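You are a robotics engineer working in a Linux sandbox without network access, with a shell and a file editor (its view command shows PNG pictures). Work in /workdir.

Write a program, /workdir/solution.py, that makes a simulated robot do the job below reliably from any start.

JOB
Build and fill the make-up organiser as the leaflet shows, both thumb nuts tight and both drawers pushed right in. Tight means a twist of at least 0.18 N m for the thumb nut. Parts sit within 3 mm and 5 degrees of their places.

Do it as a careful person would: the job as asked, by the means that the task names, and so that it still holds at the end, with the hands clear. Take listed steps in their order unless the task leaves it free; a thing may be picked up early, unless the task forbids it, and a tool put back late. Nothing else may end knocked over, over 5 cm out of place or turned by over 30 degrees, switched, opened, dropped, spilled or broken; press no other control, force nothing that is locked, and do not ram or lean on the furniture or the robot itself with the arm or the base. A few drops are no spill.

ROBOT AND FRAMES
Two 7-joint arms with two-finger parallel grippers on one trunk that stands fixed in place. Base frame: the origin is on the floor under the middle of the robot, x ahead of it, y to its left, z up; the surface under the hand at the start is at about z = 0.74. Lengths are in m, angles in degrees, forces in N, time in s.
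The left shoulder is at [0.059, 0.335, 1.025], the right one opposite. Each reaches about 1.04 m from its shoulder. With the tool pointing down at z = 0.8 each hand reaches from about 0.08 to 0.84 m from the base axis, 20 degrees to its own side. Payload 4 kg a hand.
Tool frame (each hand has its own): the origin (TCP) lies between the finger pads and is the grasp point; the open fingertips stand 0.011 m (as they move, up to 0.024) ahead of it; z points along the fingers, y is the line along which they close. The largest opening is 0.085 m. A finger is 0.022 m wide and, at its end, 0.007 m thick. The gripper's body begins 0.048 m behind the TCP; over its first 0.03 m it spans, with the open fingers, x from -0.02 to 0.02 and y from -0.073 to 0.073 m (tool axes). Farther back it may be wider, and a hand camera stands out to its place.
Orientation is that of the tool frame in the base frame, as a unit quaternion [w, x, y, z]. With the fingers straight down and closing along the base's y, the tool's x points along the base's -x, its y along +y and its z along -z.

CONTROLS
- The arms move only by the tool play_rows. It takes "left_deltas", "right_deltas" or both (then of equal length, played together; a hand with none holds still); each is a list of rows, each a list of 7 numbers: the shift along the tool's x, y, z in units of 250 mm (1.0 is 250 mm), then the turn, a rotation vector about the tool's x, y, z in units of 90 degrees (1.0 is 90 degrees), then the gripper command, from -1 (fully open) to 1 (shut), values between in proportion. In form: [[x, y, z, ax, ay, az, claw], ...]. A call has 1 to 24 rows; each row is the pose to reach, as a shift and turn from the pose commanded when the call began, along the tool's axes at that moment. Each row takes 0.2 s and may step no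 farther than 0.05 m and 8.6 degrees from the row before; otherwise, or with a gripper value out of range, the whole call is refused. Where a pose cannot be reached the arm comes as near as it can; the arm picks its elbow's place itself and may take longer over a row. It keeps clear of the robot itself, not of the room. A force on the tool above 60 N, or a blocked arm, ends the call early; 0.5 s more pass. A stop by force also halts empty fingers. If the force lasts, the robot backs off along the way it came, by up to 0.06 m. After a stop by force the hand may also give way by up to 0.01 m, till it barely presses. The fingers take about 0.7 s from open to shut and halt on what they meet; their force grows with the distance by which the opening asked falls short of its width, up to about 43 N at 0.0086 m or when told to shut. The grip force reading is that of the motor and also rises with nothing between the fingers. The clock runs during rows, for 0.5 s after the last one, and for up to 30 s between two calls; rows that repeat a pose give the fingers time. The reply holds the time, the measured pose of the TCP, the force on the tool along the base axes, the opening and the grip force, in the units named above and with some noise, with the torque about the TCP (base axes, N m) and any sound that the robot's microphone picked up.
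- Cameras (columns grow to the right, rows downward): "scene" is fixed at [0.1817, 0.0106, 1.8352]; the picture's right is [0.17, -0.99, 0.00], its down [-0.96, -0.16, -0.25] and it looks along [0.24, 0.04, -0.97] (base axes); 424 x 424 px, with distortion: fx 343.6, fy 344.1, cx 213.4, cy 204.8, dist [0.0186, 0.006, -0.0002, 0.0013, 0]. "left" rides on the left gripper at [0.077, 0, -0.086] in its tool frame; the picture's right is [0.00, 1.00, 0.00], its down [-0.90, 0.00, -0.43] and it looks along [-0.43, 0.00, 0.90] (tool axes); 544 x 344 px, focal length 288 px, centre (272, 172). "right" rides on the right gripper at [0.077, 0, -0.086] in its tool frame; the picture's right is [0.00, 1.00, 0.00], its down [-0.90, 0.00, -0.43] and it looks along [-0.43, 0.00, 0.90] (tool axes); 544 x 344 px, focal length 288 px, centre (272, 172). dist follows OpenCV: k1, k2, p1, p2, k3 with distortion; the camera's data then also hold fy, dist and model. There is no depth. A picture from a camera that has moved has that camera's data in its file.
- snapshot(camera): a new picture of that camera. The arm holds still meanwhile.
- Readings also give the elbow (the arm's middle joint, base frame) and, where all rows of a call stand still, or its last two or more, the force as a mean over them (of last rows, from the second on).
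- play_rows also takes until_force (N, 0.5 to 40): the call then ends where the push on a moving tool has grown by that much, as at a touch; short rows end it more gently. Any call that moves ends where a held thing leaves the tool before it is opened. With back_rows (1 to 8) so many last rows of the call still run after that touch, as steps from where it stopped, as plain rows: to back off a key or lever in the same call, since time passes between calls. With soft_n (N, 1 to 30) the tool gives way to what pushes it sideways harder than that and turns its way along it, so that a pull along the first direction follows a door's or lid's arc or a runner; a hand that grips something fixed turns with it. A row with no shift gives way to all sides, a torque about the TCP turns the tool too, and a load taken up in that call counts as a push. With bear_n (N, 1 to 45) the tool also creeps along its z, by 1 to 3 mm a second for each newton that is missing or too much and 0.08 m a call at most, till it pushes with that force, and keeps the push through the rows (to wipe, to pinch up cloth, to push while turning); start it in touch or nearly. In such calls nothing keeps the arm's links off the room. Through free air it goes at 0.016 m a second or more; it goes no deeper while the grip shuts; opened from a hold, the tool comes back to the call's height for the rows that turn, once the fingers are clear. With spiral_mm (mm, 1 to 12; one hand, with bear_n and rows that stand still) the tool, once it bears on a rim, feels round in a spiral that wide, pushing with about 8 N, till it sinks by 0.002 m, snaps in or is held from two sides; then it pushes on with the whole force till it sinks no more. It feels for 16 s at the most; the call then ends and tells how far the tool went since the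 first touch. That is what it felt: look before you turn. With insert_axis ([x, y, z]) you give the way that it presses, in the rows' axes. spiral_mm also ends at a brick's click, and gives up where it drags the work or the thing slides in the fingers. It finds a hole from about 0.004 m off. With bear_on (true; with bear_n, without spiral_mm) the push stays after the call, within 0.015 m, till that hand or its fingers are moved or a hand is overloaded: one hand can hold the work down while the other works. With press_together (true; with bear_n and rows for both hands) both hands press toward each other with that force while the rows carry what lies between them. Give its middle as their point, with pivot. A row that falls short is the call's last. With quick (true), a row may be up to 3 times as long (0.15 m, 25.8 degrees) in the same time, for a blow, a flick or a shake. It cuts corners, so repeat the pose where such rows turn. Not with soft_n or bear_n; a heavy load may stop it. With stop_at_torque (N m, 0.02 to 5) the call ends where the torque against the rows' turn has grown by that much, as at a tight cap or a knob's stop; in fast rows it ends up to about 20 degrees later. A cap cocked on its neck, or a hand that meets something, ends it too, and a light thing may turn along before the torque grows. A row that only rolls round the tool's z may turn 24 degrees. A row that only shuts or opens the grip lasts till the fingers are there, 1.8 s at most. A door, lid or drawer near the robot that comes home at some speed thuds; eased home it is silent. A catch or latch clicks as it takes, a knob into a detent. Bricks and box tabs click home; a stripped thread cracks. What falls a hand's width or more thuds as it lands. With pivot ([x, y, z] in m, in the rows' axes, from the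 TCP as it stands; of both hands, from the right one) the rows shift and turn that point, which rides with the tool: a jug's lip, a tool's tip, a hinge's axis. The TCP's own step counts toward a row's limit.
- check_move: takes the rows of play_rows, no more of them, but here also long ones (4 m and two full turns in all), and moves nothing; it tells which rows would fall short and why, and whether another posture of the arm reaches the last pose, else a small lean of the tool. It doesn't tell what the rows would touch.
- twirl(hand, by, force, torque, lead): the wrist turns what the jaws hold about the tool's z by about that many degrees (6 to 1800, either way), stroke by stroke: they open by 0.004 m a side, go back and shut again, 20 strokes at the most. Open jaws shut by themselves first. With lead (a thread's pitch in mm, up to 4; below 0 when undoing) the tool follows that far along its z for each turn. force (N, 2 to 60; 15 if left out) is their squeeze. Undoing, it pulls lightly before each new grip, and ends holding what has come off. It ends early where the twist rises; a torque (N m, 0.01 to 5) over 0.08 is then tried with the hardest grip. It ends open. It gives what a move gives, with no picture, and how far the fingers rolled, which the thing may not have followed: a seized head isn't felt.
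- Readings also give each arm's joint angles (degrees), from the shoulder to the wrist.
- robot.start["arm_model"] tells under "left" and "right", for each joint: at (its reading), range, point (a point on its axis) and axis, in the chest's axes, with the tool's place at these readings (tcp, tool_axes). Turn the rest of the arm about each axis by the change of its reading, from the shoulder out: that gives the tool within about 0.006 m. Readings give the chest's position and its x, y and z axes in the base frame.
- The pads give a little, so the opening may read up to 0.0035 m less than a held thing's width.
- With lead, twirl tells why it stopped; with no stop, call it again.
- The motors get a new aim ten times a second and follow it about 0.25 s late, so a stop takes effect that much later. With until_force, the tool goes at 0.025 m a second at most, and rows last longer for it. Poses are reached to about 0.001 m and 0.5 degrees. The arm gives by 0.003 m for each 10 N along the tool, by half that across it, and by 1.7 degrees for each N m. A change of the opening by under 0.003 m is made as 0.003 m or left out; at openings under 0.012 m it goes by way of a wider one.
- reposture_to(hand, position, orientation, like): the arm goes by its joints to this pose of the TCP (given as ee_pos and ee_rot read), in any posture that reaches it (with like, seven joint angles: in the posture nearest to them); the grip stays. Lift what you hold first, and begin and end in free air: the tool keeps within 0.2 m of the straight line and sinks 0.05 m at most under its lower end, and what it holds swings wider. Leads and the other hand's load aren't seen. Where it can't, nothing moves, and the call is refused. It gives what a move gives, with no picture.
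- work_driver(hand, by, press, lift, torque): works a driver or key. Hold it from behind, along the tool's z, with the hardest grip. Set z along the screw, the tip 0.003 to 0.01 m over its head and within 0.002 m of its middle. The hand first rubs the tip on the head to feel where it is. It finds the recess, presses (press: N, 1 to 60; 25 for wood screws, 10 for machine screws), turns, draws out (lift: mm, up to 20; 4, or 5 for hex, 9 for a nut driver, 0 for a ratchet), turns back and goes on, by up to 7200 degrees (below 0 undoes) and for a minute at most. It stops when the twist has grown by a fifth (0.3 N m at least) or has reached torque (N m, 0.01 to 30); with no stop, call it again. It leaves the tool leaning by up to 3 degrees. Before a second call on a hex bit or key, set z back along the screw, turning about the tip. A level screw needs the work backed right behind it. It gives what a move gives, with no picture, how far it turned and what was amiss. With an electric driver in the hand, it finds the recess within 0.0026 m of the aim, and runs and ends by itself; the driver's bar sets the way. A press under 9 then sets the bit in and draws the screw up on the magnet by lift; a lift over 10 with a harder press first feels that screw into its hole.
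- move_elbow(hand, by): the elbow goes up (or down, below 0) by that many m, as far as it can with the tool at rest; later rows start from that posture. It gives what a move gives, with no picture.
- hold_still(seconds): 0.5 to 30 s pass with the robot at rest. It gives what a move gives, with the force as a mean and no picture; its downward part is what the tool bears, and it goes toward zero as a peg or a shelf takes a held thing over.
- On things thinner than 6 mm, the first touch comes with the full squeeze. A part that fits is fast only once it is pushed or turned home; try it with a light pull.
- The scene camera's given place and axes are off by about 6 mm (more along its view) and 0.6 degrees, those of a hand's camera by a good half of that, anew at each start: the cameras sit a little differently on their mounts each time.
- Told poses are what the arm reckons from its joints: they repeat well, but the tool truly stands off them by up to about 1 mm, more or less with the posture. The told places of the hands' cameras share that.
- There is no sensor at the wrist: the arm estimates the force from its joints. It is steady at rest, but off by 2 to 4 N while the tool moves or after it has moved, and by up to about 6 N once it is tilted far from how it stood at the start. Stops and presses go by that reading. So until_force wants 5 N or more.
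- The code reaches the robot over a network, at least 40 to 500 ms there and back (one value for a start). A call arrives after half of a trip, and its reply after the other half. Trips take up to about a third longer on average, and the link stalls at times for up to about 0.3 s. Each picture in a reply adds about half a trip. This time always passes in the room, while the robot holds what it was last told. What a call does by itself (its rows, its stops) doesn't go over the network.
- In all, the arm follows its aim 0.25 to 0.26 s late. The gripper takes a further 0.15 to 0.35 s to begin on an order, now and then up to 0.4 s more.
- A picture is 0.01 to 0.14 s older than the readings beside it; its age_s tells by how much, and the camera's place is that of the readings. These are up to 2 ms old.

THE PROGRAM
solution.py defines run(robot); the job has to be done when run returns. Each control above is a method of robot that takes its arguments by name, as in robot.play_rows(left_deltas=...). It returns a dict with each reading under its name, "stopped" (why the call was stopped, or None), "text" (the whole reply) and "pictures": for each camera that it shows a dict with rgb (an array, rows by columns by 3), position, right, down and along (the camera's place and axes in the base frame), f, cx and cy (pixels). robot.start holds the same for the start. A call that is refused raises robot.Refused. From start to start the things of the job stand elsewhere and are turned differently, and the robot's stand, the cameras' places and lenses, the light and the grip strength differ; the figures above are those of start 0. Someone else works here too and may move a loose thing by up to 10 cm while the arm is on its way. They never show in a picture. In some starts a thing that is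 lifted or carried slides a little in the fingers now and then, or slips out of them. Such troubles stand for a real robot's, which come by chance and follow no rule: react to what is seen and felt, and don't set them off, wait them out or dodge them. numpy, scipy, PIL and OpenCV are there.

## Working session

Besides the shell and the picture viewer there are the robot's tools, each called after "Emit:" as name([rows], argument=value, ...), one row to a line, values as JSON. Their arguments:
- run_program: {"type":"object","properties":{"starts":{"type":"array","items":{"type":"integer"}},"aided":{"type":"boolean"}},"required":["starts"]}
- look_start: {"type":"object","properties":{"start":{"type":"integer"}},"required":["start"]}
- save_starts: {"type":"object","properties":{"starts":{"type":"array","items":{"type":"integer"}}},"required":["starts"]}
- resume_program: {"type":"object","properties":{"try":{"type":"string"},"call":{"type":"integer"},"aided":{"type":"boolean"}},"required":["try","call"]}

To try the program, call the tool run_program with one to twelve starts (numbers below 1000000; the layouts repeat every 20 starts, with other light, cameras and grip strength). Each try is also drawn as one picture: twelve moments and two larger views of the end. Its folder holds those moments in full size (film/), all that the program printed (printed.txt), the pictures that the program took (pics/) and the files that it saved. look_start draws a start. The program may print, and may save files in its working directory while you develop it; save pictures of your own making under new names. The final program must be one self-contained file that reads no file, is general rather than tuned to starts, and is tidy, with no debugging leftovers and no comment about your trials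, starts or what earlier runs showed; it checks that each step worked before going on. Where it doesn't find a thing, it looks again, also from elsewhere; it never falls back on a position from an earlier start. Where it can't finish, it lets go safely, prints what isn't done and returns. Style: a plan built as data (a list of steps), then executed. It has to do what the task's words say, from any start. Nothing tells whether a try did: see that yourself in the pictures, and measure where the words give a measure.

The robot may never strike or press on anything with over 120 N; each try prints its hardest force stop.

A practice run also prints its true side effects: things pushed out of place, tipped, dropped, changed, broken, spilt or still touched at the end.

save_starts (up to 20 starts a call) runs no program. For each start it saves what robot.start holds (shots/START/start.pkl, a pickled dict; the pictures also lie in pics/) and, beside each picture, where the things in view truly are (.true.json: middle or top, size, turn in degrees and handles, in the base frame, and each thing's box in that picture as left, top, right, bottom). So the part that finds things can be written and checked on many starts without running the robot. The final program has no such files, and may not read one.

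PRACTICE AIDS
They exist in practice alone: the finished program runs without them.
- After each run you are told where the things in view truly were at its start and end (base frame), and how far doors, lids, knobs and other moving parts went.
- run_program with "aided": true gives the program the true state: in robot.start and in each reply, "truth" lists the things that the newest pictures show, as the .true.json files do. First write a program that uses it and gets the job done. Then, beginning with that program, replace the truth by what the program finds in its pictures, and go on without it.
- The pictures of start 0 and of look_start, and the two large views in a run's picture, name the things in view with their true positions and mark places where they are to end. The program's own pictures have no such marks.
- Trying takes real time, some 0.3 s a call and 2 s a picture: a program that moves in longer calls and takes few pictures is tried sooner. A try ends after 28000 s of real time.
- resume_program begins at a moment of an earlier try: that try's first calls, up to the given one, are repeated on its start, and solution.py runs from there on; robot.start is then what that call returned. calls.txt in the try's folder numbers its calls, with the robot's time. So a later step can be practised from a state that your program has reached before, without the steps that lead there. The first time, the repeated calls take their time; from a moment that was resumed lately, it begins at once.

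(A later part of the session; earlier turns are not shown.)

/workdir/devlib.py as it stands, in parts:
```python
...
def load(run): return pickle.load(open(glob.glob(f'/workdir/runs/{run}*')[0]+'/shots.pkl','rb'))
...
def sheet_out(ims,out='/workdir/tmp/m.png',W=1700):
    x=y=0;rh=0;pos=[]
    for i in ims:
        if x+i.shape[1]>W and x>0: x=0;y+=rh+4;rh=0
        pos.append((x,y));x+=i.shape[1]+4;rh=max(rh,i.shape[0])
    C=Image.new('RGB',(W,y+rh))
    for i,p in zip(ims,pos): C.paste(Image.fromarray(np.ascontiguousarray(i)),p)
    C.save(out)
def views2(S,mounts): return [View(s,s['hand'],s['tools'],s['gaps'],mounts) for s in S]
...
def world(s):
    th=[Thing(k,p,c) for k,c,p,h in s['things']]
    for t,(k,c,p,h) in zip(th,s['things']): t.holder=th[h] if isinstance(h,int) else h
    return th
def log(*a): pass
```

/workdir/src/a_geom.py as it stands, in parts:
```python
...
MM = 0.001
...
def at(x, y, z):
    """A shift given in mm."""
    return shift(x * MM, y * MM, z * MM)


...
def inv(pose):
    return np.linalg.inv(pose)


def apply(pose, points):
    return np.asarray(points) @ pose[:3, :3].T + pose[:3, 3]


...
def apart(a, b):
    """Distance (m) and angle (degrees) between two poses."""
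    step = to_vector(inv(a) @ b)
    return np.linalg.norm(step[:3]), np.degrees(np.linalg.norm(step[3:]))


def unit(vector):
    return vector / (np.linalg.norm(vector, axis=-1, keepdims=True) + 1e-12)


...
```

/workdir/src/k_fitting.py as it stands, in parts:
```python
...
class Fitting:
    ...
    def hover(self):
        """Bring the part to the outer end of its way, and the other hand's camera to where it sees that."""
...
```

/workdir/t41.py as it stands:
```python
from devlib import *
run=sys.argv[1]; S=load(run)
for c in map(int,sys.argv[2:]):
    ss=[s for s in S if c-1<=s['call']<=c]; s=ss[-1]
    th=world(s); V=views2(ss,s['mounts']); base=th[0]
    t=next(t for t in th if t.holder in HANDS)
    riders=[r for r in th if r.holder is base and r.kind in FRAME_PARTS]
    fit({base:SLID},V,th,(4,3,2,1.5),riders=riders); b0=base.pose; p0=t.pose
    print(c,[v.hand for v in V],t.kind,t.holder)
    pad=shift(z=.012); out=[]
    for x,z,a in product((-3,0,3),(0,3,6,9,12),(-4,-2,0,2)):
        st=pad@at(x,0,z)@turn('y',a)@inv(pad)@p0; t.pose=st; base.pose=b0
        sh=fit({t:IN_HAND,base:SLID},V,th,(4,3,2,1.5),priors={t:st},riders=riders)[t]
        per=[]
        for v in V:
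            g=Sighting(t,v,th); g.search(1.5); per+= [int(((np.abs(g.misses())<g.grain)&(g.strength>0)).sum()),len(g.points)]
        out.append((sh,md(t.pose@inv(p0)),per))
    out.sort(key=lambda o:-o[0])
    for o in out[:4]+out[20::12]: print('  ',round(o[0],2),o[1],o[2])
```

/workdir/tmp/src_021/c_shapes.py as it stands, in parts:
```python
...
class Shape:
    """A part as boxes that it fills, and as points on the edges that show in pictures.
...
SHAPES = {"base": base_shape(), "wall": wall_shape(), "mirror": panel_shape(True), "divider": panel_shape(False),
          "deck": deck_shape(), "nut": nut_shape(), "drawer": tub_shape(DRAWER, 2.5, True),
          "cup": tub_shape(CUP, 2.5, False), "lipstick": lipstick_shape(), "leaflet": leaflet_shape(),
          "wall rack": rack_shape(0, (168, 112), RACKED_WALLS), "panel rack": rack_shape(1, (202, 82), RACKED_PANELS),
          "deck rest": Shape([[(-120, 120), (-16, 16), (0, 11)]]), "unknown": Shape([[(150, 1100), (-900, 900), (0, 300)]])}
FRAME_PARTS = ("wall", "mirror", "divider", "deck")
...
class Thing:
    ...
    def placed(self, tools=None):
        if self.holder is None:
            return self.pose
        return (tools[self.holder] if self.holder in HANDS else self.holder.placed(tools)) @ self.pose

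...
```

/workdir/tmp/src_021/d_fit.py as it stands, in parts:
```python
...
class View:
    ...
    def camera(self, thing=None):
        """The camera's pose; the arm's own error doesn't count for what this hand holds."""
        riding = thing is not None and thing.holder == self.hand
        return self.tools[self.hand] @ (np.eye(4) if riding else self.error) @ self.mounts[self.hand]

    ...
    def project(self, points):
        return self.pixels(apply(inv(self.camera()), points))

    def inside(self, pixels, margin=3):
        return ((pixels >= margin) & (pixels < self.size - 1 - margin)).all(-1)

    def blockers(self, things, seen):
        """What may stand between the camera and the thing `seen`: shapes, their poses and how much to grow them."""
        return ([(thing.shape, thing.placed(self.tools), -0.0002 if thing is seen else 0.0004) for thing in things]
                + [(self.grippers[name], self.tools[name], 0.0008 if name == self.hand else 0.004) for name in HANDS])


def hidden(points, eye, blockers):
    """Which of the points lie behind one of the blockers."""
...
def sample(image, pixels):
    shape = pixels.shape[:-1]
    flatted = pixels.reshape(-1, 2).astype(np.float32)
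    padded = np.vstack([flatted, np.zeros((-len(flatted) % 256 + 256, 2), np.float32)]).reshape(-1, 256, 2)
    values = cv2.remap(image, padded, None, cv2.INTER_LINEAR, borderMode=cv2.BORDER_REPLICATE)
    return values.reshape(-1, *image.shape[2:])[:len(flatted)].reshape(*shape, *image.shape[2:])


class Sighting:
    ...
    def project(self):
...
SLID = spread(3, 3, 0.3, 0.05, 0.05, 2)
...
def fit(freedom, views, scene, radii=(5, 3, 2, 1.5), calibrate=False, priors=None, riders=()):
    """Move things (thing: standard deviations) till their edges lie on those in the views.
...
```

```bash
cd /workdir && sed -i 's/product((-3,0,3),(0,3,6,9,12),(-4,-2,0,2))/product((-3,0,3),(-9,-6,-3,0,3,6,9,12),(-2,0,2))/' t41.py && OMP_NUM_THREADS=1 python t41.py 022_start39 219 225; python - <<'EOF'
from devlib import *
S=load('022_start39'); ims=[]
for c in (213,218,224,231):
    s=next(s for s in S if s['call']==c); im=s['rgb'][::-1,::-1]
    ims.append(cv2.resize(im[0:230,130:330],None,fx=4,fy=4,interpolation=cv2.INTER_CUBIC))
sheet_out(ims,W=1610)
EOF
grep -n "mirror\|def wall\|WALL" src/c_shapes.py | head -20; grep -n "Step(" src/z_main.py
```

```text
219 ['right', 'left'] mirror left
   0.98 [-0.75 -0.09 10.06  0.15  0.   -0.52] [100, 131, 72, 74]
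   0.98 [-0.95 -0.06  9.45  0.17  0.18 -0.52] [98, 119, 72, 74]
   0.98 [-0.51 -0.04  9.45  0.16  0.09 -0.5 ] [102, 115, 72, 74]
   0.98 [-1.84 -0.07  9.77  0.16  0.35 -0.52] [107, 133, 73, 74]
   0.87 [-1.02  0.06  5.54  0.15  1.14 -0.44] [87, 97, 62, 68]
   0.83 [-2.15  0.11  2.67  0.19  1.   -0.45] [86, 115, 60, 69]
   0.78 [ 0.14  0.11  3.78  0.26 -1.03 -0.48] [112, 131, 56, 70]
   0.62 [-1.33 -0.38 -7.02 -0.02  0.67 -0.64] [50, 120, 56, 61]
   0.55 [ 2.4   0.4  -5.91  0.36 -0.6  -0.45] [53, 122, 42, 56]
225 ['right', 'left'] mirror left
   0.92 [ 0.56 -0.17  1.75 -0.5  -1.41  0.31] [76, 96, 72, 75]
   0.92 [ 4.1  -0.18 -0.45 -0.44 -2.84  0.35] [51, 78, 71, 72]
   0.91 [-3.07 -0.16 -2.45 -0.41 -0.65  0.34] [62, 81, 72, 74]
   0.91 [-3.21 -0.09 -5.52 -0.39  0.23  0.33] [64, 88, 63, 68]
   0.87 [ 2.68 -0.08 -3.34 -0.42 -1.64  0.39] [90, 109, 70, 70]
   0.86 [ 3.18 -0.17  3.65 -0.56 -0.19  0.27] [57, 90, 63, 74]
   0.84 [ 2.45 -0.05 -4.64 -0.37 -1.24  0.39] [99, 136, 70, 70]
   0.81 [ 0.18 -0.19  3.9  -0.59 -1.62  0.27] [52, 78, 68, 77]
   0.73 [  0.08  -0.52 -11.35  -0.5    1.44   0.23] [59, 136, 68, 71]
113:WALL_X = (-129.0, -43.0, 43.0, 129.0)
119:WALL_TOP = 75.0
135:    for x in WALL_X:
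147:def wall_shape():
148:    front, step, rear, low, top, notch = -60, -2, 62, DECK_Z, WALL_TOP, WALL_TOP / 2
164:    top, notch = WALL_TOP, WALL_TOP / 2
166:    for x in WALL_X:
182:    for x in WALL_X:
263:RACKED_WALLS, RACKED_PANELS = (-63.0, -21.0, 21.0, 63.0), (22.0, -22.0)
264:SHAPES = {"base": base_shape(), "wall": wall_shape(), "mirror": panel_shape(True), "divider": panel_shape(False),
267:          "wall rack": rack_shape(0, (168, 112), RACKED_WALLS), "panel rack": rack_shape(1, (202, 82), RACKED_PANELS),
269:FRAME_PARTS = ("wall", "mirror", "divider", "deck")
272:COLOUR_OF = {"base": "pine", "wall": "white", "mirror": "pink", "divider": "pink", "deck": "cherry", "nut": "gold",
20:    *(Step(f"wall {number}", "wall", (x, 0, 0), rising(-1, 13), "insert") for number, x in enumerate(WALL_X, 1)),
21:    Step("mirror panel", "mirror", (0, MIRROR_Y, 0), rising(-1, 43, 80), "insert"),
22:    Step("divider", "divider", (0, DIVIDER_Y, 0), rising(-1, 43, 80), "insert"),
23:    Step("deck", "deck", (0, DECK_Y, DECK_Z), ((0, 0, -1), (0, 0, 21), (0, -4, 28), (0, -4, 42)), "lay"),
24:    *(Step(f"thumb nut {number}", "nut", (x, DECK_Y, DECK_Z + SHEET), rising(0, 16, 30), "thread", "tighten")
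26:    *(Step(f"drawer {number}", "drawer", (x, -23.5, 0), ((0, -41.5, 0.6), (0, -69, 0.6), (0, -69, 25)), "slide", "push")
28:    *(Step(f"cup {number}", "cup", (x, 30, 0), rising(-1, 81), "insert") for number, x in enumerate((-86, 86), 1)),
29:    *(Step(f"{colour} lipstick", "lipstick", (x, DECK_Y, -WELL_DEPTH), rising(-1, 58), "insert", colour=colour)
```

View /workdir/tmp/m.png

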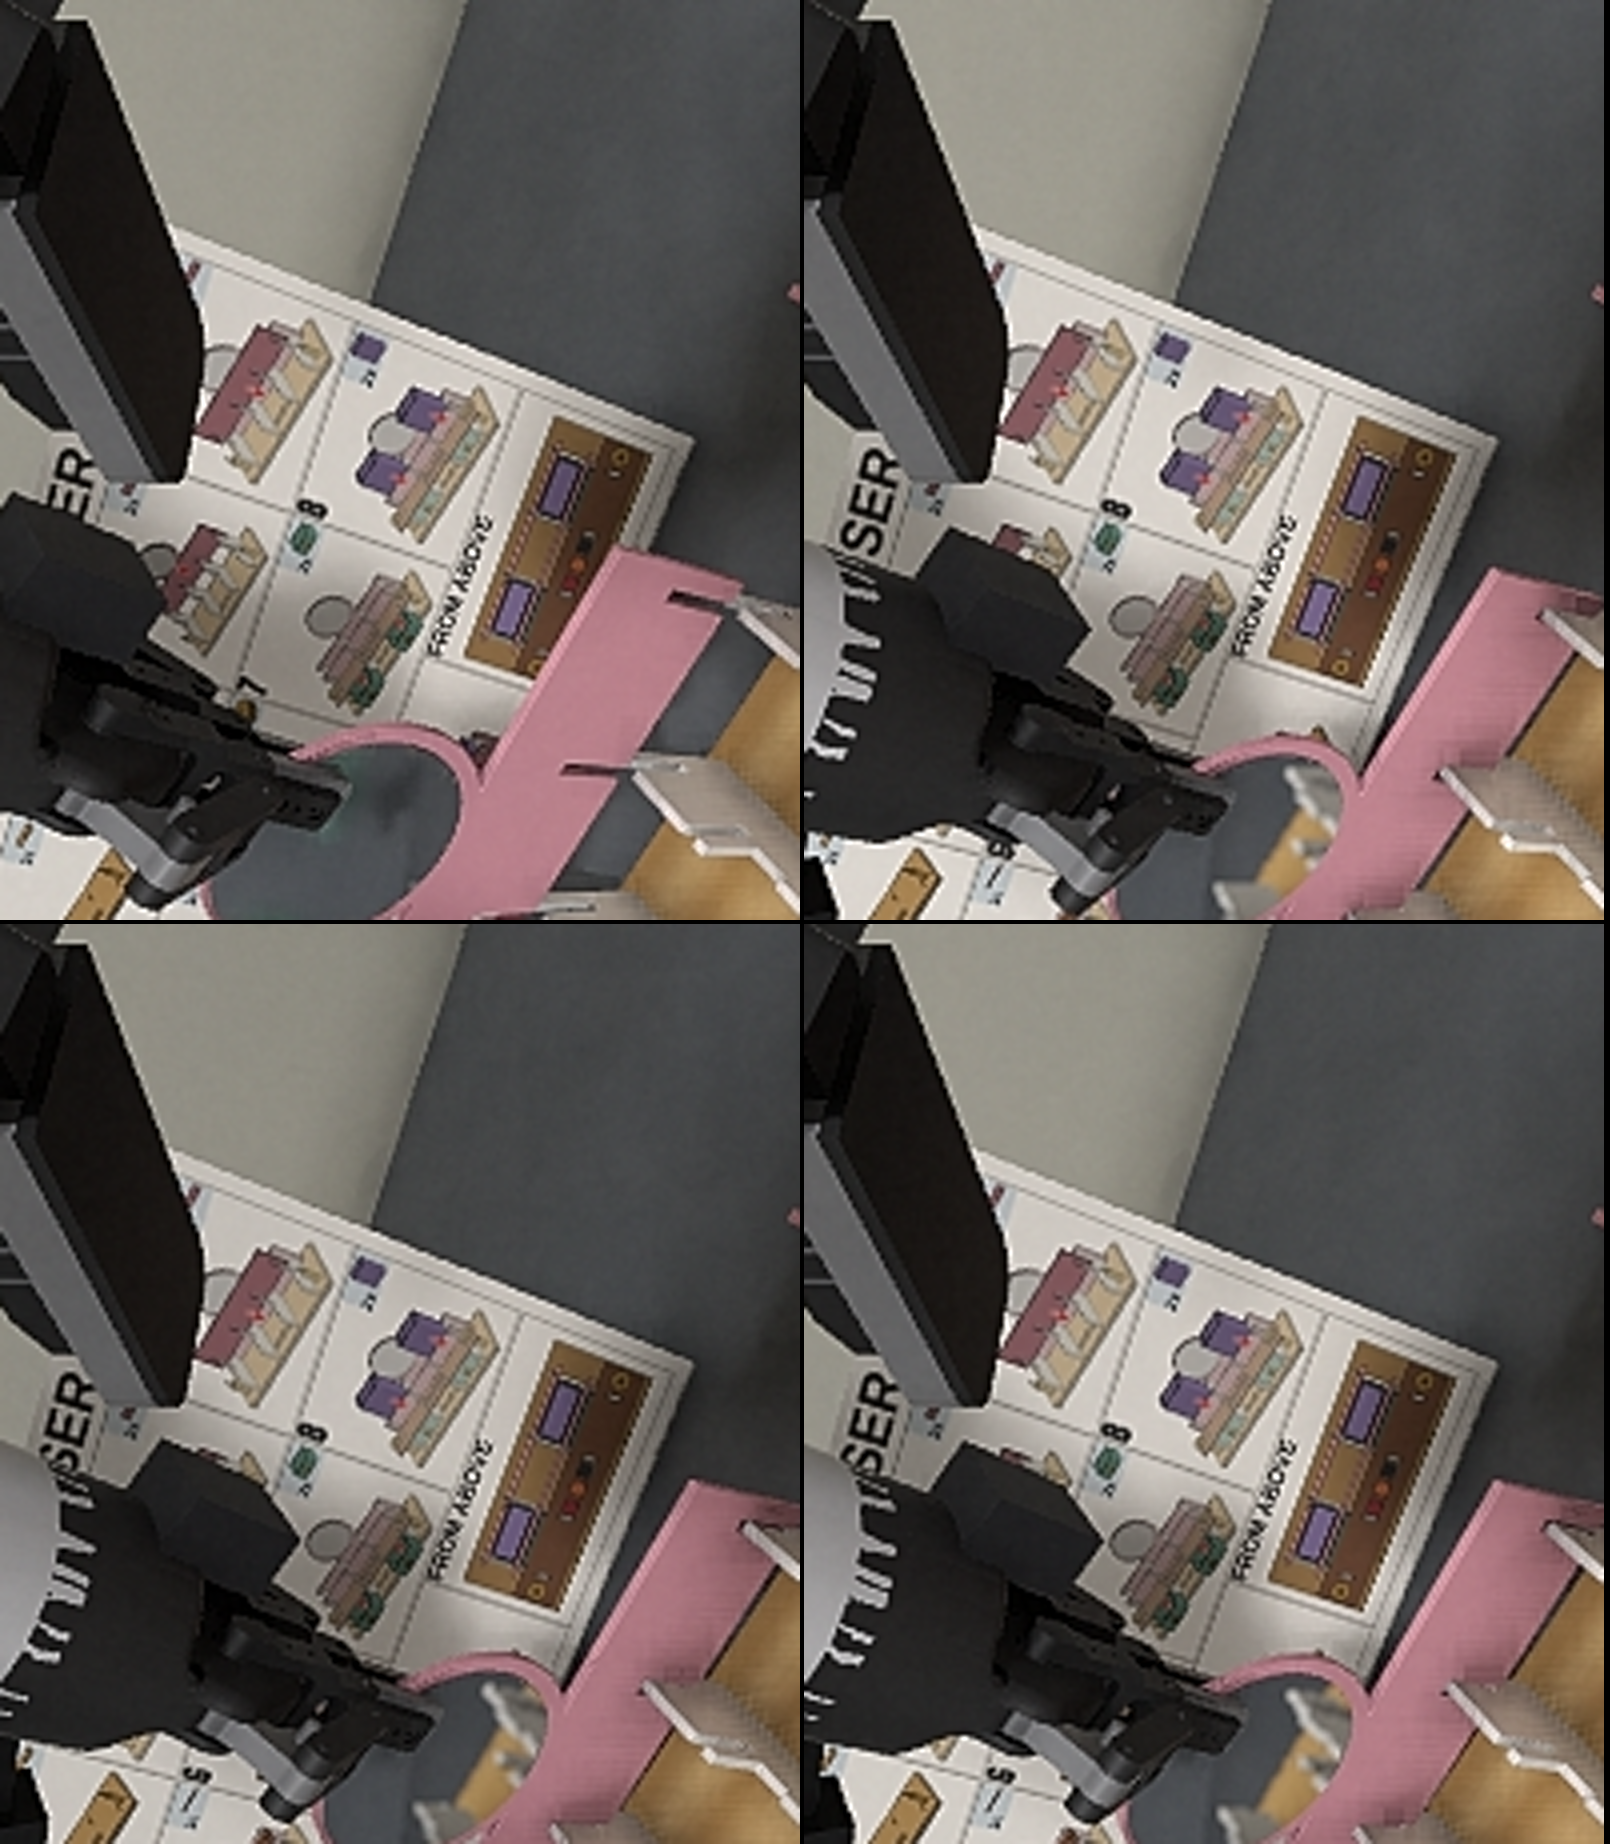

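```bash
cd /workdir && sed -n 1,215p src/c_shapes.py
```

```text
# ---------------------------------------------------------------- the parts (sizes in mm)

OUTLINE = 1000


class Shape:
    """A part as boxes that it fills, and as points on the edges that show in pictures.

    A line on a rim also names the way in which the face below it looks: seen from behind that, it is an outline.
    """

    def __init__(self, boxes, lines=(), rings=(), rods=()):
        self.boxes = np.array(boxes, float).reshape(-1, 3, 2) * MM
        self.low, self.high = self.boxes[:, :, 0].min(0), self.boxes[:, :, 1].max(0)
        self.bounds = np.stack([self.low, self.high], 1)[None]
        self.corners = np.array(list(product(*self.bounds[0])))
        self.middle, self.radius = (self.low + self.high) / 2, np.linalg.norm(self.high - self.low) / 2
        self.rods = list(rods)
        self.lines = list(lines)
        points, tangents, groups = [np.zeros((0, 3))], [np.zeros((0, 3))], [np.zeros(0, int)]
        self.faces = np.zeros((OUTLINE, 3))
        for start, end, *face in self.lines:
            self.faces[len(groups)] = face or 0
            start, end = np.array(start, float), np.array(end, float)
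            length = np.linalg.norm(end - start)
            count = int(np.clip(length / 2, 2, 12 + length / 8))
            along = np.linspace(1.4, length - 1.4, count) / length
            points.append(start + along[:, None] * (end - start))
            tangents.append(np.tile((end - start) / length, (count, 1)))
            groups.append(np.full(count, len(groups)))
        for centre, axis, radius in rings:
            first, second = np.eye(3)[(axis + 1) % 3], np.eye(3)[(axis + 2) % 3]
            count = 4 * int(np.clip(radius, 3, 20))
            angle = (np.arange(count)[:, None] + 0.5) * 2 * np.pi / count
            points.append(centre + radius * (np.cos(angle) * first + np.sin(angle) * second))
            tangents.append(np.cos(angle) * second - np.sin(angle) * first)
            groups.append(100 + 8 * len(groups) + np.arange(count) * 4 // count)
        self.points = np.vstack(points) * MM
        self.tangents = np.vstack(tangents)
        self.groups = np.concatenate(groups)

    def edges(self, eye):
        """Edge points, their directions and the edge that each is on, with the rods' outlines from `eye`.

        A rod that only rounds off a corner names the quarter in which it shows.
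        """
        outline = ((eye - self.points) * self.faces[self.groups]).sum(1) < 0
        points, tangents, groups = [self.points], [self.tangents], [self.groups + OUTLINE * outline]
        for index, (start, end, radius, *quarter) in enumerate(self.rods):
            start, end = np.array(start) * MM, np.array(end) * MM
            axis = unit(end - start)
            toward = (eye - start) - (eye - start) @ axis * axis
            lean = radius * MM / max(np.linalg.norm(toward), 1e-6)
            if lean > 0.4:
                continue
            spine = start + np.linspace(0.12, 0.88, 8)[:, None] * (end - start)
            for side in (-1, 1):
                out = lean * unit(toward) + side * np.sqrt(1 - lean ** 2) * np.cross(axis, unit(toward))
                if quarter and (out * quarter < 0).any():
                    continue
                points.append(spine + radius * MM * out)
                tangents.append(np.tile(axis, (8, 1)))
                groups.append(np.full(8, 2 * OUTLINE + 4 * index + side))
        return np.vstack(points), np.vstack(tangents), np.concatenate(groups)

    def surface(self, pitch=0.006):
        """Points all over the part's boxes."""
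        clouds = []
        for box in self.boxes:
            axes = [np.linspace(low, high, max(2, int(np.ceil((high - low) / pitch)) + 1)) for low, high in box]
            cloud = np.stack(np.meshgrid(*axes), -1).reshape(-1, 3)
            clouds.append(cloud[((cloud == box[:, 0]) | (cloud == box[:, 1])).any(1)])
        return np.vstack(clouds)


def span(middle, width):
    return middle - width / 2, middle + width / 2


def loop(corners):
    return list(zip(corners, corners[1:] + corners[:1]))


def level_loop(x, y, width, depth, z, inset=0.0):
    """The four sides of a level rectangle, less `inset` at each rounded corner."""
    (x0, x1), (y0, y1) = span(x, width), span(y, depth)
    return ([((x0 + inset, side, z), (x1 - inset, side, z)) for side in (y0, y1)]
            + [((side, y0 + inset, z), (side, y1 - inset, z)) for side in (x0, x1)])


def sheet(outline, axis, thickness):
    """The edges of a sheet that stands across `axis`, cut to an outline of (along, z) corners."""
    def place(corner, across):
        return (across, *corner) if axis == 0 else (corner[0], across, corner[1])
    faces = [[place(corner, side * thickness / 2) for corner in outline] for side in (-1, 1)]
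    return loop(faces[0]) + loop(faces[1]) + list(zip(*faces))


def round_boxes(centre, axis, radius, extent):
    """Three boxes that fill most of a cylinder."""
    boxes = []
    for angle in np.radians((20, 45, 70)):
        box = [extent] * 3
        box[(axis + 1) % 3] = span(centre[(axis + 1) % 3], 2 * radius * np.cos(angle))
        box[(axis + 2) % 3] = span(centre[(axis + 2) % 3], 2 * radius * np.sin(angle))
        boxes.append(box)
    return boxes


SHEET = 5.0
WALL_X = (-129.0, -43.0, 43.0, 129.0)
TAB_Y = (-35.0, 30.0)
TAB_DEPTH = 7.0
DECK_Y = -31.0
DECK_Z = 40.0
DIVIDER_Y, MIRROR_Y = 8.0, 52.0
WALL_TOP = 75.0
STUD_X, STUD_TOP = 152.0, 57.0
WELL_X = (-27.0, 0.0, 27.0)
BASE_TOP = 16.0
SLOT = (5.5, 20.5)
WELL, WELL_DEPTH = 19.4, 8.0
DRAWER = (79.0, 58.0, 38.0)
KNOB_Z, KNOB_LENGTH = 20.0, 15.0
CUP = (78.0, 36.0, 98.0)
CORNER = 5.0
LIPSTICK = (18.0, 18.0, 82.0)
NUT_RADIUS, NUT_HEIGHT = 13.0, 13.0


def base_shape():
    lines = level_loop(0, 0, 340, 140, 0)
    for x in WALL_X:
        for y in TAB_Y:
            lines += level_loop(x, y, *SLOT, 0)
    for x in WELL_X:
        lines += level_loop(x, DECK_Y, WELL, WELL, 0)
    boxes, rods = [[(-170, 170), (-70, 70), (-8, 0)]], []
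    for x in (-STUD_X, STUD_X):
        boxes += round_boxes((x, DECK_Y, 0), 2, 8, (0, DECK_Z)) + [[span(x, 4), span(DECK_Y, 4), (DECK_Z, STUD_TOP)]]
        rods += [((x, DECK_Y, 4), (x, DECK_Y, DECK_Z), 7.8), ((x, DECK_Y, 46), (x, DECK_Y, STUD_TOP - 1), 2.9)]
    return Shape(boxes, lines, rods=rods)


def wall_shape():
    front, step, rear, low, top, notch = -60, -2, 62, DECK_Z, WALL_TOP, WALL_TOP / 2
    outline = [(front, 0)]
    for y in TAB_Y:
        outline += [(y - 10, 0), (y - 10, -TAB_DEPTH), (y + 10, -TAB_DEPTH), (y + 10, 0)]
    outline += [(rear, 0), (rear, top)]
    for y in (MIRROR_Y, DIVIDER_Y):
        outline += [(y + 2.85, top), (y + 2.85, notch), (y - 2.85, notch), (y - 2.85, top)]
    outline += [(step, top), (step, low), (DECK_Y + 10, low), (DECK_Y + 10, low + 4.6),
                (DECK_Y - 10, low + 4.6), (DECK_Y - 10, low), (front, low)]
    pieces = [((front, rear), (0, notch)), ((front, step), (notch, low)), (span(DECK_Y, 20), (low, low + 4.6)),
              ((step, DIVIDER_Y - 3), (notch, top)), ((DIVIDER_Y + 3, MIRROR_Y - 3), (notch, top)),
              ((MIRROR_Y + 3, rear), (notch, top))] + [(span(y, 20), (-TAB_DEPTH, 0)) for y in TAB_Y]
    return Shape([[span(0, SHEET), y, z] for y, z in pieces], sheet(outline, 0, SHEET))


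def panel_shape(disc):
    top, notch = WALL_TOP, WALL_TOP / 2
    outline, cuts = [(-142, top), (-142, 0)], [-142]
    for x in WALL_X:
        outline += [(x - 3, 0), (x - 3, notch), (x + 3, notch), (x + 3, 0)]
        cuts += [x - 3, x + 3]
    outline += [(142, 0), (142, top)]
    cuts += [142]
    across = span(0, SHEET)
    boxes = [[(-142, 142), across, (notch, top)]] + [[x, across, (0, notch)] for x in zip(cuts[::2], cuts[1::2])]
    rings = []
    if disc:
        boxes += round_boxes((0, 0, 123), 1, 55, across)
        rings = [((0, y, 123), 1, 55.0) for y in across]
    return Shape(boxes, sheet(outline, 1, SHEET), rings)


def deck_shape():
    lines = level_loop(0, 0, 336, 57, SHEET)
    for x in WALL_X:
        lines += level_loop(x, 0, *SLOT, SHEET)
    for x in WELL_X:
        lines += level_loop(x, 0, WELL, WELL, SHEET)
    for x in (-STUD_X, STUD_X):
        lines += level_loop(x, 0, 6.6, 6.6, SHEET)
    return Shape([[(-168, 168), (-28.5, 28.5), (0, SHEET)]], lines)


def tub_shape(size, side, knob):
    width, depth, height = size
    lines = [(start, end, *sign * unit(np.add(start, end) * (1, 1, 0))) for sign, less, inset in ((1, 0, 4), (-1, 2 * side, 3))
             for start, end in level_loop(0, 0, width - less, depth - less, height - 0.6, inset)]
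    lines += level_loop(0, 0, width, depth, 0.6, 4)
    boxes = [[span(0, width - 3), span(0, depth - 3), (0, side)]]
    for sign in (-1, 1):
        boxes += [[span(sign * (width - side) / 2, side), span(0, depth - 2 * CORNER), (0, height)],
                  [span(0, width - 2 * CORNER), span(sign * (depth - side) / 2, side), (0, height)]]
    rods, rings = [], []
    for x, y in product((-1, 1), (-1, 1)):
        boxes.append([span(x * (width / 2 - 3.6), 4), span(y * (depth / 2 - 3.6), 4), (0, height)])
        axis = (x * (width / 2 - CORNER), y * (depth / 2 - CORNER))
        rods.append(((*axis, 0), (*axis, height), CORNER, (x, y, 0)))
    if knob:
        ends = (-depth / 2 - KNOB_LENGTH, -depth / 2)
        boxes += round_boxes((0, 0, KNOB_Z), 1, 7, ends)
        rods.append(((0, ends[0], KNOB_Z), (0, ends[1], KNOB_Z), 7.3))
        rings.append(((0, ends[0], KNOB_Z), 1, 7.3))
    return Shape(boxes, lines, rings, rods)


def lipstick_shape():
    width, _, height = LIPSTICK
    half = width / 2
```

```bash
cd /workdir && cat src/g_grips.py; grep -n "def viewpoints" -A28 src/h_plan.py
```

```text
# ---------------------------------------------------------------- ways to hold the parts

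def box_gaps(boxes, poses, others):
    """The least gap between `boxes` at each of the poses and the boxes `others`; below 0 where they overlap."""
    own = poses[:, :3, :3].transpose(0, 2, 1)
    fixed = np.broadcast_to(np.eye(3), own.shape)
    axes = np.concatenate([fixed, own, np.cross(own[:, :, None], fixed[:, None]).reshape(-1, 9, 3)], 1)
    lengths = np.linalg.norm(axes, axis=2, keepdims=True)
    axes = np.where(lengths > 1e-3, axes / (lengths + 1e-9), axes[:, :1]).transpose(0, 2, 1).astype(np.float32)
    turned = own.astype(np.float32) @ axes
    middles = boxes.mean(2) @ turned + poses[:, None, :3, 3] @ axes
    halves = np.ptp(boxes, axis=2) / 2 @ np.abs(turned)
    gaps = np.abs(middles[:, :, None] - (others.mean(2) @ axes)[:, None])
    gaps -= halves[:, :, None] + (np.ptp(others, axis=2) / 2 @ np.abs(axes))[:, None]
    return gaps.max(3).min((1, 2))


def separation(shape, poses, other, pose, enough=0.04):
    """How far a shape at each of the poses stays from another; exact only up to `enough`."""
    poses = inv(pose) @ poses
    gaps = np.linalg.norm(np.maximum(np.abs(poses[:, :3, :3] @ shape.middle + poses[:, :3, 3] - other.middle)
                                     - (other.high - other.middle), 0), axis=1) - shape.radius
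    for boxes, others in ((shape.bounds, other.bounds), (shape.boxes, other.bounds), (shape.boxes, other.boxes)):
        near = gaps < enough
        if near.any():
            gaps[near] = box_gaps(boxes, poses[near], others)
    return gaps


class Grip(NamedTuple):
    """The tool's pose in a part's frame, the width held and the opening around it (mm), and how poor a hold it is."""
    pose: np.ndarray
    width: int
    opening: int
    cost: float


@lru_cache(None)
def grips_of(kind):
    found = []
    for closing, width, opening, cost, leans, spots in pinches(kind):
        down = unit(closing * closing[2] - UP) if abs(closing[2]) < 0.99 else np.array([0, 1.0, 0])
        for lean in leans:
            along = Rotation.from_rotvec(np.radians(lean) * closing).apply(down)
            for side in (1, -1):
                axes = np.c_[np.cross(side * closing, along), side * closing, along]
                poses = np.array([frame(np.array(spot) * MM + along * (depth * MM - fingertip(width * MM)), axes)
                                  for spot, depth in spots])
                fitting = np.flatnonzero(separation(gripper_shape(opening), poses, SHAPES[kind], np.eye(4)) > 0.0012)
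                found += [Grip(poses[index], width, opening, cost + 0.25 * index + blindness(SHAPES[kind], poses[index], width))
                          for index in fitting[:2]]
    return found


def blindness(shape, tool, width):
    """A cost for a grip in which the hand's own camera sees little of the part."""
    camera = tool @ CAMERA_MOUNT
    across, down, depth = apply(inv(camera), shape.points).T
    shown = (np.abs(across) < 0.9 * depth) & (np.abs(down) < 0.57 * depth)
    shown &= ~hidden(shape.points, camera[:3, 3], [(shape, np.eye(4), -0.0002), (gripper_shape(width), tool, 0.0008)])
    levers = np.linalg.norm(shape.points - tool[:3, 3], axis=1)
    return 2 * np.exp(-levers[shown].sum() / levers.sum() / 0.06)


@lru_cache(None)
def pushes_of(kind):
    """Poses in which the shut fingers touch a drawer's knob from the front."""
    found = []
    for roll, pitch, spin in product((-40, -20, -10, 0, 10, 20, 40), (-16, -13, *range(-10, 61, 10)), (90, -90)):
        axes = rot("y", roll) @ rot("x", pitch) @ rot("z", spin) @ rot("y", 180)
        tip = np.array([0, -DRAWER[1] / 2 - KNOB_LENGTH, KNOB_Z]) * MM
        start = frame(tip + axes[:, 2] * (7 * MM * np.cos(np.radians(1.5 * pitch)) - fingertip(0)), axes)
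        poses = moved([start] * 150, np.outer(np.arange(150), (0, -0.2 * MM, 0)))
        touching = np.flatnonzero(separation(gripper_shape(0), poses, SHAPES[kind], np.eye(4)) < 0)
        found.append(Grip(poses[touching[-1]], 0, 0, abs(roll) / 40 + abs(pitch) / 20))
    return found


def pinches(kind):
    """Closing direction, width, opening, cost and leans of each pinch, and spots with the fingertips' depth past them."""
    x, y, z = np.eye(3)
    upper, around = range(-60, 61, 10), range(-180, 180, 30)
    if kind == "wall":
        return [(x, 5, 20, 0, upper, [((0, 28, 58), 14), ((0, 28, 63), 11)]),
                (x, 5, 20, 0.3, upper, [((0, 48, 58), 14)]), (x, 5, 20, 0.3, upper, [((0, 8, 58), 14)]),
                (x, 5, 20, 1, upper, [((0, -36, 28), 12)]),
                (z, 52, 66, 2, (-90, 90), [((0, -33, 18.8), 1)]), (z, 75, 85, 2, (-90, 90), [((0, 7, 37.5), 1)]),
                *((x, 5, 20, 2.5, around, [((0, *spot), 5)]) for spot in ((-48, 20), (50, 16), (0, 12)))]
    if kind in ("mirror", "divider"):
        middle = [(0, 160), (-25, 152), (25, 152)] if kind == "mirror" else [(0, 58)]
        rim = list(product((-108, -22, 22, 108), (12,))) + [(-130, 58), (130, 58)] + [(-43, 123), (43, 123)] * (kind == "mirror")
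        return ([(y, 5, 20, 0, upper, [((along, 0, height), 15)]) for along, height in middle]
                + [(y, 5, 20, 3, around, [((along, 0, height), 5)]) for along, height in rim]
                + [(y, 5, 20, abs(along) / 100, upper, [((along, 0, 58), 14)]) for along in (-100, -86, -72, 72, 86, 100)]
                + [(z, 75, 85, 2 + abs(along) / 100, (0, 180), [((along, 0, 37.5), 1)]) for along in (-105, -72, -20, 20, 72, 105)])
    if kind == "deck":
        return ([(y, 57, 68, 0, range(-50, 51, 10), [((end, 0, 2.5), 9), ((end, 0, 2.5), 5)]) for end in (-160, 160)]
                + [(y, 57, 72, 3, [0], [((along, 0, 2.5), 1)]) for along in (-155, -100, 0, 100, 155)])
    if kind == "nut":
        return ([(rot("z", yaw) @ x, 26, 42, 0, [0], [((0, 0, 6.5), 3.5)]) for yaw in range(0, 180, 15)]
                + [(rot("z", yaw) @ x, 26, 42, 2, [-20, 20], [((0, 0, 9), 2.5)]) for yaw in range(0, 180, 30)])
    if kind == "drawer":
        knob = [((0, out, KNOB_Z), depth) for out, depth in ((-38, 8), (-40, 8), (-42, 8), (-44, 7), (-46, 6), (-49, 5))]
        return ([(rot("y", roll) @ x, 15, 32, abs(roll) / 60, range(-75, 76, 15), knob) for roll in range(-45, 46, 15)]
                + [(x, 15, 32, 2, (150, 180, 210), knob)]
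                + [(y, 3, 18, 1.5, upper, [((0, 27.7, 27), 10)])]
                + [(x, 3, 16, 1.5, upper, [((side, -12.5, 28), 10), ((side, -9, 28), 10), ((side, 0, 27), 10)])
                   for side in (-38.2, 38.2)])
    if kind == "cup":
        return ([(y, 36, 50, abs(along) / 60, upper, [((along, 0, 88), 10), ((along, 0, 91), 7)]) for along in (-18, 0, 18)]
                + [(x, 3, 16, 1, upper, [((side, 0, 88), 10), ((side, 0, 92), 7)]) for side in (-37.7, 37.7)]
                + [(x, 78, 85, 1.5, upper, [((0, 0, 88), 10), ((0, 0, 91), 7)])])
    return ([(closing, 18, 32, 0, upper, [((0, 0, 74), 10), ((0, 0, 75), 7)]) for closing in (x, y)]
            + [(closing, 18, 32, 1, (-90, -72, -60, 60, 72, 90), [((0, 0, height), 1.5)]) for closing in (x, y) for height in (70, 25)])


def symmetries(kind):
    """The turns that leave a part as it was."""
    count = {"divider": 2, "deck": 2, "cup": 2, "lipstick": 4, "nut": 24}.get(kind, 1)
    return [turn("z", 360 * index / count) for index in range(count)]
297:    def viewpoints(self, hand, target, distances, tilts, others=()):
298-        """Free tool poses from which the camera has the target a little above its picture's middle."""
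299-        distance, tilt, azimuth, roll = np.array(list(product(distances, tilts, range(0, 360, 30), range(0, 360, 45)))).T
300-        cameras = np.tile(np.eye(4), (len(roll), 1, 1))
301-        cameras[:, :3, :3] = euler("ZYZ", azimuth, 180 - tilt, roll)
302-        cameras[:, :3, 3] = target - distance[:, None] * cameras[:, :3, 2]
303-        tools = cameras @ turn("x", -8) @ inv(CAMERA_MOUNT)
304-        tools = tools[(self.room(hand, tools) > 10) & (tools[:, 2, 2] < -0.1)]
305-        if len(tools):
306-            tools = tools[self.hand_clearance(hand, tools, 85, self.obstacles()) > 0.03]
307-        for other in others:
308-            if len(tools):
309-                tools = tools[self.arm_clearance(hand, tools, None, other) > 0.06]
310-        return tools
```

```bash
cd /workdir && cat > t42.py <<'EOF'
from devlib import *
ims=[]
for run in ('022_start36','022_start21','022_start27','022_start38'):
    S=load(run); c=[]
    for s in S:
        th=world(s); t=next((t for t in th if t.kind=='mirror'),None)
        if t is None or not isinstance(t.holder,Thing) or t.holder.kind!='base': continue
        v=views2([s],s['mounts'])[0]; P=t.placed(v.tools); e=apply(inv(P),v.camera()[:3,3])-(0,0,.123)
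        ring=apply(P,np.array([(np.cos(a)*.055,0,.123+np.sin(a)*.055) for a in np.arange(0,6.28,.3)]))
        if not v.inside(v.project(ring)).all(): continue
        if hidden(ring,v.camera()[:3,3],v.blockers(th,t)[-2:]).mean()>.1: continue
        c.append((e[1]/np.linalg.norm(e)**2,s['call'],e,v,P))
    c.sort(key=lambda x:x[0])
    for q,call,e,v,P in (c[0],c[-1]):
        y=np.sign(e[1])*.0025
        X,Z=np.meshgrid(np.arange(-65,65,1/3),np.arange(188,58,-1/3))
        pts=apply(P,np.c_[X.ravel()*MM,np.full(X.size,y),Z.ravel()*MM])
        im=sample(v.rgb,v.project(pts)).reshape(*X.shape,3).astype(np.uint8).copy()
        for r in (55,50): 
            for a in np.arange(0,6.28,.2): cv2.circle(im,(int(195+3*r*np.cos(a)),int(195+3*r*np.sin(a))),1,(0,255,0),-1)
        ims.append(im); print(run,call,e*1000)
sheet_out(ims,W=1600)
EOF
OMP_NUM_THREADS=1 python t42.py
```

```text
022_start36 232 [  23.763 -291.976  118.783]
022_start36 340 [ 93.83   84.797 244.125]
022_start21 256 [ 199.07  -248.89    94.838]
022_start21 397 [ 87.495 149.21  190.598]
022_start27 258 [ 105.279 -245.44   175.951]
022_start27 593 [-18.038  56.59  240.031]
022_start38 230 [  11.166 -298.396  117.506]
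022_start38 673 [ 47.487  27.038 129.989]
```

View /workdir/tmp/m.png

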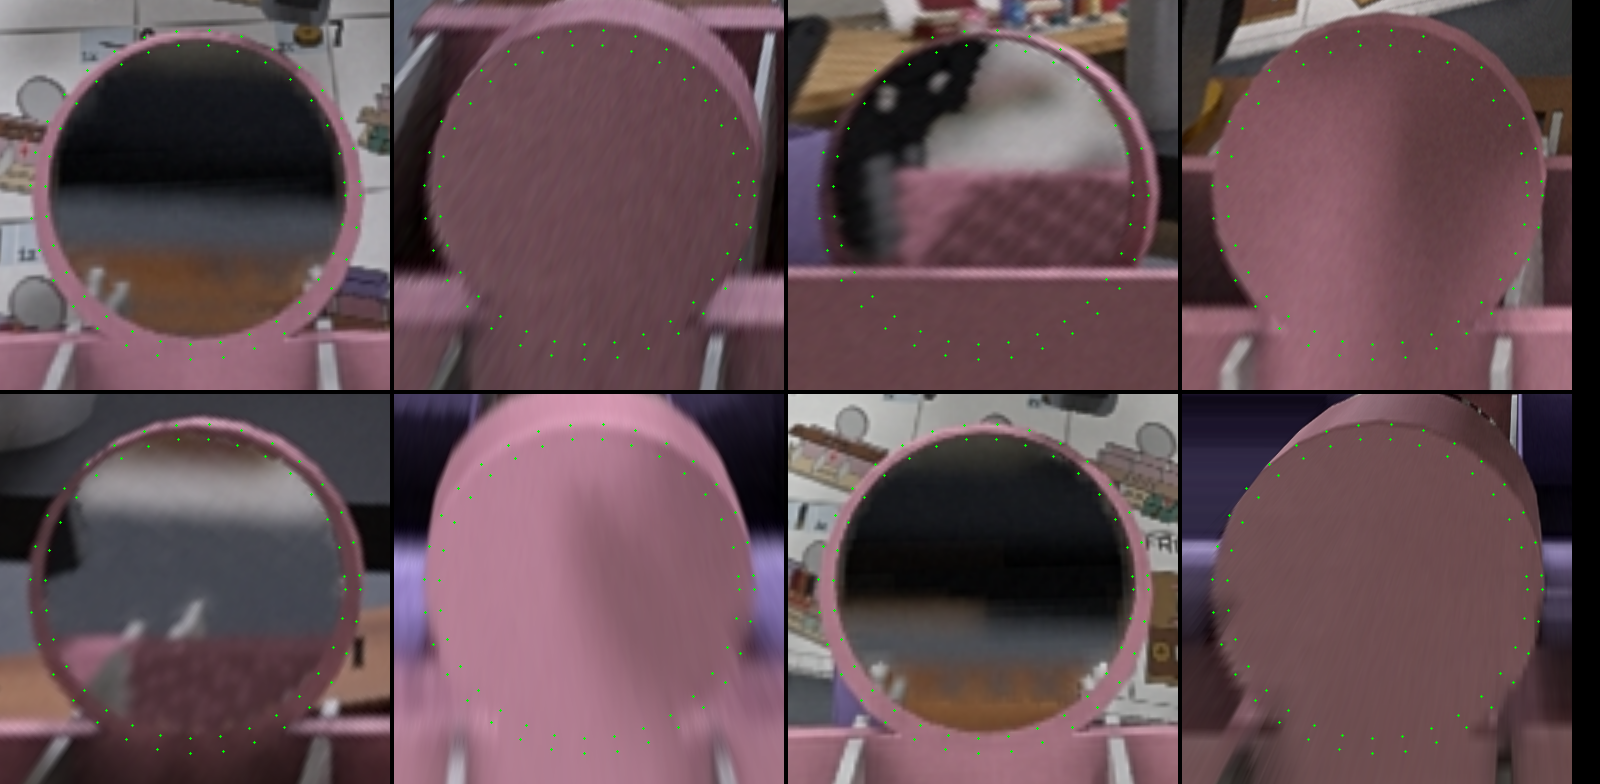

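```bash
cd /workdir && cat > t43.py <<'EOF'
from devlib import *
import os
def ringshape(zc,r,y):
    s=Shape(SHAPES['mirror'].boxes[:6]/MM,(),[((0,y,zc),1,r)]); return s
data=[]
for run in ('022_start36','022_start21','022_start27','022_start38','022_start34','022_start20','021_start2','021_start3','021_start4'):
    S=load(run); c=[]
    for s in S:
        th=world(s); t=next((t for t in th if t.kind=='mirror'),None)
        if t is None or not isinstance(t.holder,Thing) or t.holder.kind!='base': continue
        if apart(t.pose,at(0,52,0))[0]>.001: continue
        v=views2([s],s['mounts'])[0]; P=t.placed(v.tools); e=apply(inv(P),v.camera()[:3,3])-(0,0,.123)
        ring=apply(P,np.array([(np.cos(a)*.055,0,.123+np.sin(a)*.055) for a in np.arange(0,6.28,.3)]))
        if v.inside(v.project(ring)).mean()<.7: continue
        if hidden(ring,v.camera()[:3,3],v.blockers(th,t)[-2:]).mean()>.3: continue
        if abs(e[1])/np.linalg.norm(e)<.4 or np.linalg.norm(e)>.42: continue
        if any(np.linalg.norm(e-x[0])<.02 for x in c): continue
        c.append((e,s))
    for e,s in c[:8]: data.append((run,e,s))
pickle.dump(data,open('tmp/mirror_views.pkl','wb')); print(len(data))
EOF
OMP_NUM_THREADS=1 python t43.py
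cat > t44.py <<'EOF'
from devlib import *
data=pickle.load(open('tmp/mirror_views.pkl','rb'))
full=SHAPES['mirror']
straight=Shape(full.boxes/MM,full.lines)
rows={'glass':[], 'rim':[]}
for run,e,s in data:
    th=world(s); t=next(t for t in th if t.kind=='mirror'); v=views2([s],s['mounts'])[0]; base=th[0]
    t.shape=straight
    riders=[r for r in th if r.holder is base and r.kind in FRAME_PARTS]
    sh=fit({base:SLID},[v],th,(3,2,1.5),riders=riders)[base]
    if sh<.8: continue
    t.shape=full; P=t.placed(v.tools); eye=v.camera()[:3,3]; out=[]
    for name,r0,y0 in (('glass',49.5,-3.0),('rim',54.5,-2.5),('rim',54.5,2.5)):
        if name=='glass' and e[1]>0: continue
        a=np.arange(0,6.28,.08); d=np.c_[np.cos(a),0*a,np.sin(a)]; loc=(np.array([0,y0,125.5])+r0*d)*MM
        ee=apply(inv(P),eye)
        ok=~hidden(apply(P,loc),eye,[b for b in v.blockers(th,t) if b[0] is not full])&v.inside(v.project(apply(P,loc)),6)
        if name=='rim':
            side=((ee-loc)*d).sum(1)>0; face=(ee[1]-loc[:,1])*y0>0
            ok&=(side!=face)&(loc[:,2]>.082)
        px=v.project(apply(P,loc)); tan=unit(v.project(apply(P,loc+1e-4*np.c_[-np.sin(a),0*a,np.cos(a)]))-px); n=tan[:,::-1]*(1,-1)
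        off=np.arange(-2.5,2.51,.25); prof=sample(v.smooth,px[:,None]+off[None,:,None]*n[:,None])
        g=np.linalg.norm(prof[:,4:]-prof[:,:-4],axis=2); k=g.argmax(1); m=off[2:-2][k]; ok&=(g.max(1)>8)&(k>0)&(k<g.shape[1]-1)
        J=np.array([((v.project(apply(P,loc+1e-3*w))-px)*n).sum(1) for w in (np.array([0,0,1.]),d,np.array([0,np.sign(y0),0]))]).T
        rows[name]+=list(np.c_[J,m][ok])
for name,a in rows.items():
    a=np.array(a); w=np.ones(len(a))
    for cols in ([0,1,2],[0,1]):
        for k in range(10):
            x=np.linalg.lstsq(a[:,cols]*w[:,None],a[:,3]*w,rcond=None)[0]; r=a[:,3]-a[:,cols]@x; w=1/np.sqrt(1+(r/.5)**2)
        print(name,len(a),'dz,dr,dy',x,np.median(abs(r)))
EOF
OMP_NUM_THREADS=1 python t44.py
```

```text
32
glass 1355 dz,dr,dy [0.546 0.339 0.817] 0.2809950215035877
glass 1355 dz,dr,dy [-0.024  0.489] 0.39409874085918983
rim 788 dz,dr,dy [-2.558  0.67   0.   ] 0.4018259144119548
rim 788 dz,dr,dy [-2.562  0.671] 0.40032921956945955
```

```bash
cd /workdir && cat > t45.py <<'EOF'
"""collect the first two-view measures of each fitting"""
from devlib import *
import re
data=[]
for d in sorted(glob.glob('runs/02[012]_start*')):
    try: S=pickle.load(open(d+'/shots.pkl','rb'))
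    except Exception as e: print(d,e); continue
    by={s['call']:s for s in S}; n=0; held=[]
    for l in open(d+'/log.txt'):
        if 'checkpoint held' in l: n=0
        m=re.match(r'(\d+)\|\s+measure (\w+) 2 ([\d.]+) held \[(.*)\]',l)
        if not m: continue
        n+=1; c=int(m[1]); h=np.array(m[4].split(),float)
        held.append((m[2],h))
        if n>1 or c not in by or c-1 not in by: continue
        nxt=next((s for s in S if s['call']>c),None)
        if nxt is None: continue
        data.append(dict(run=d[5:],call=c,kind=m[2],share=float(m[3]),held=h,shots=[by[c-1],by[c]],after=nxt['things']))
    w=np.array([h for k,h in held if k=='wall'])
    print(d,len(data),np.abs(w).max(0) if len(w) else '')
pickle.dump(data,open('tmp/hover.pkl','wb'))
EOF
OMP_NUM_THREADS=1 python t45.py; du -sh runs tmp; df -h /workdir | tail -1
```

```text
runs/020_start12 11 [0.79 0.77 1.45 0.17 0.4  0.14]
runs/020_start15 27 [0.67 0.18 1.34 0.21 0.42 0.14]
runs/020_start17 44 [1.22 0.45 0.92 0.07 0.47 0.1 ]
runs/020_start2 54 [1.27 0.26 1.76 0.08 0.57 0.14]
runs/020_start6 70 [1.86 0.08 0.89 0.27 0.34 0.12]
runs/020_start7 86 [0.81 0.1  1.37 0.22 0.44 0.15]
runs/021_start10 87 [0.18 0.06 0.94 0.04 0.07 0.2 ]
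runs/021_start11 97 [0.56 0.35 0.77 0.22 0.74 0.23]
runs/021_start13 113 [0.34 0.29 0.75 0.13 0.77 0.25]
runs/021_start14 127 [1.84 0.45 2.   0.21 4.66 0.27]
runs/021_start2 143 [1.12 0.31 1.39 0.11 0.43 0.11]
runs/021_start3 159 [0.98 0.11 1.1  0.48 0.61 0.35]
runs/021_start4 174 [0.9  0.09 0.47 0.22 0.41 0.29]
runs/021_start8 179 [ 4.79  0.78 25.71  1.02  2.49  0.26]
runs/021_start9 197 [0.64 0.6  0.82 0.42 0.75 0.23]
runs/022_start20 213 [0.66 0.14 1.2  0.1  2.38 0.2 ]
runs/022_start21 229 [0.84 0.33 1.04 0.32 2.72 0.29]
runs/022_start25 233 [1.83 0.12 0.91 0.26 0.94 0.08]
runs/022_start27 249 [0.49 0.12 1.08 0.14 1.3  0.11]
runs/022_start34 268 [ 4.58  0.23 19.34  0.36  1.49  0.34]
runs/022_start36 284 [0.67 0.46 1.01 0.09 0.5  0.06]
runs/022_start38 300 [0.78 0.66 1.29 0.12 0.97 0.17]
runs/022_start39 305 [0.46 0.4  1.55 0.18 0.93 0.27]
4.9G	runs
411M	tmp
/dev/vda        252G  6.8G   75G   9% /
```

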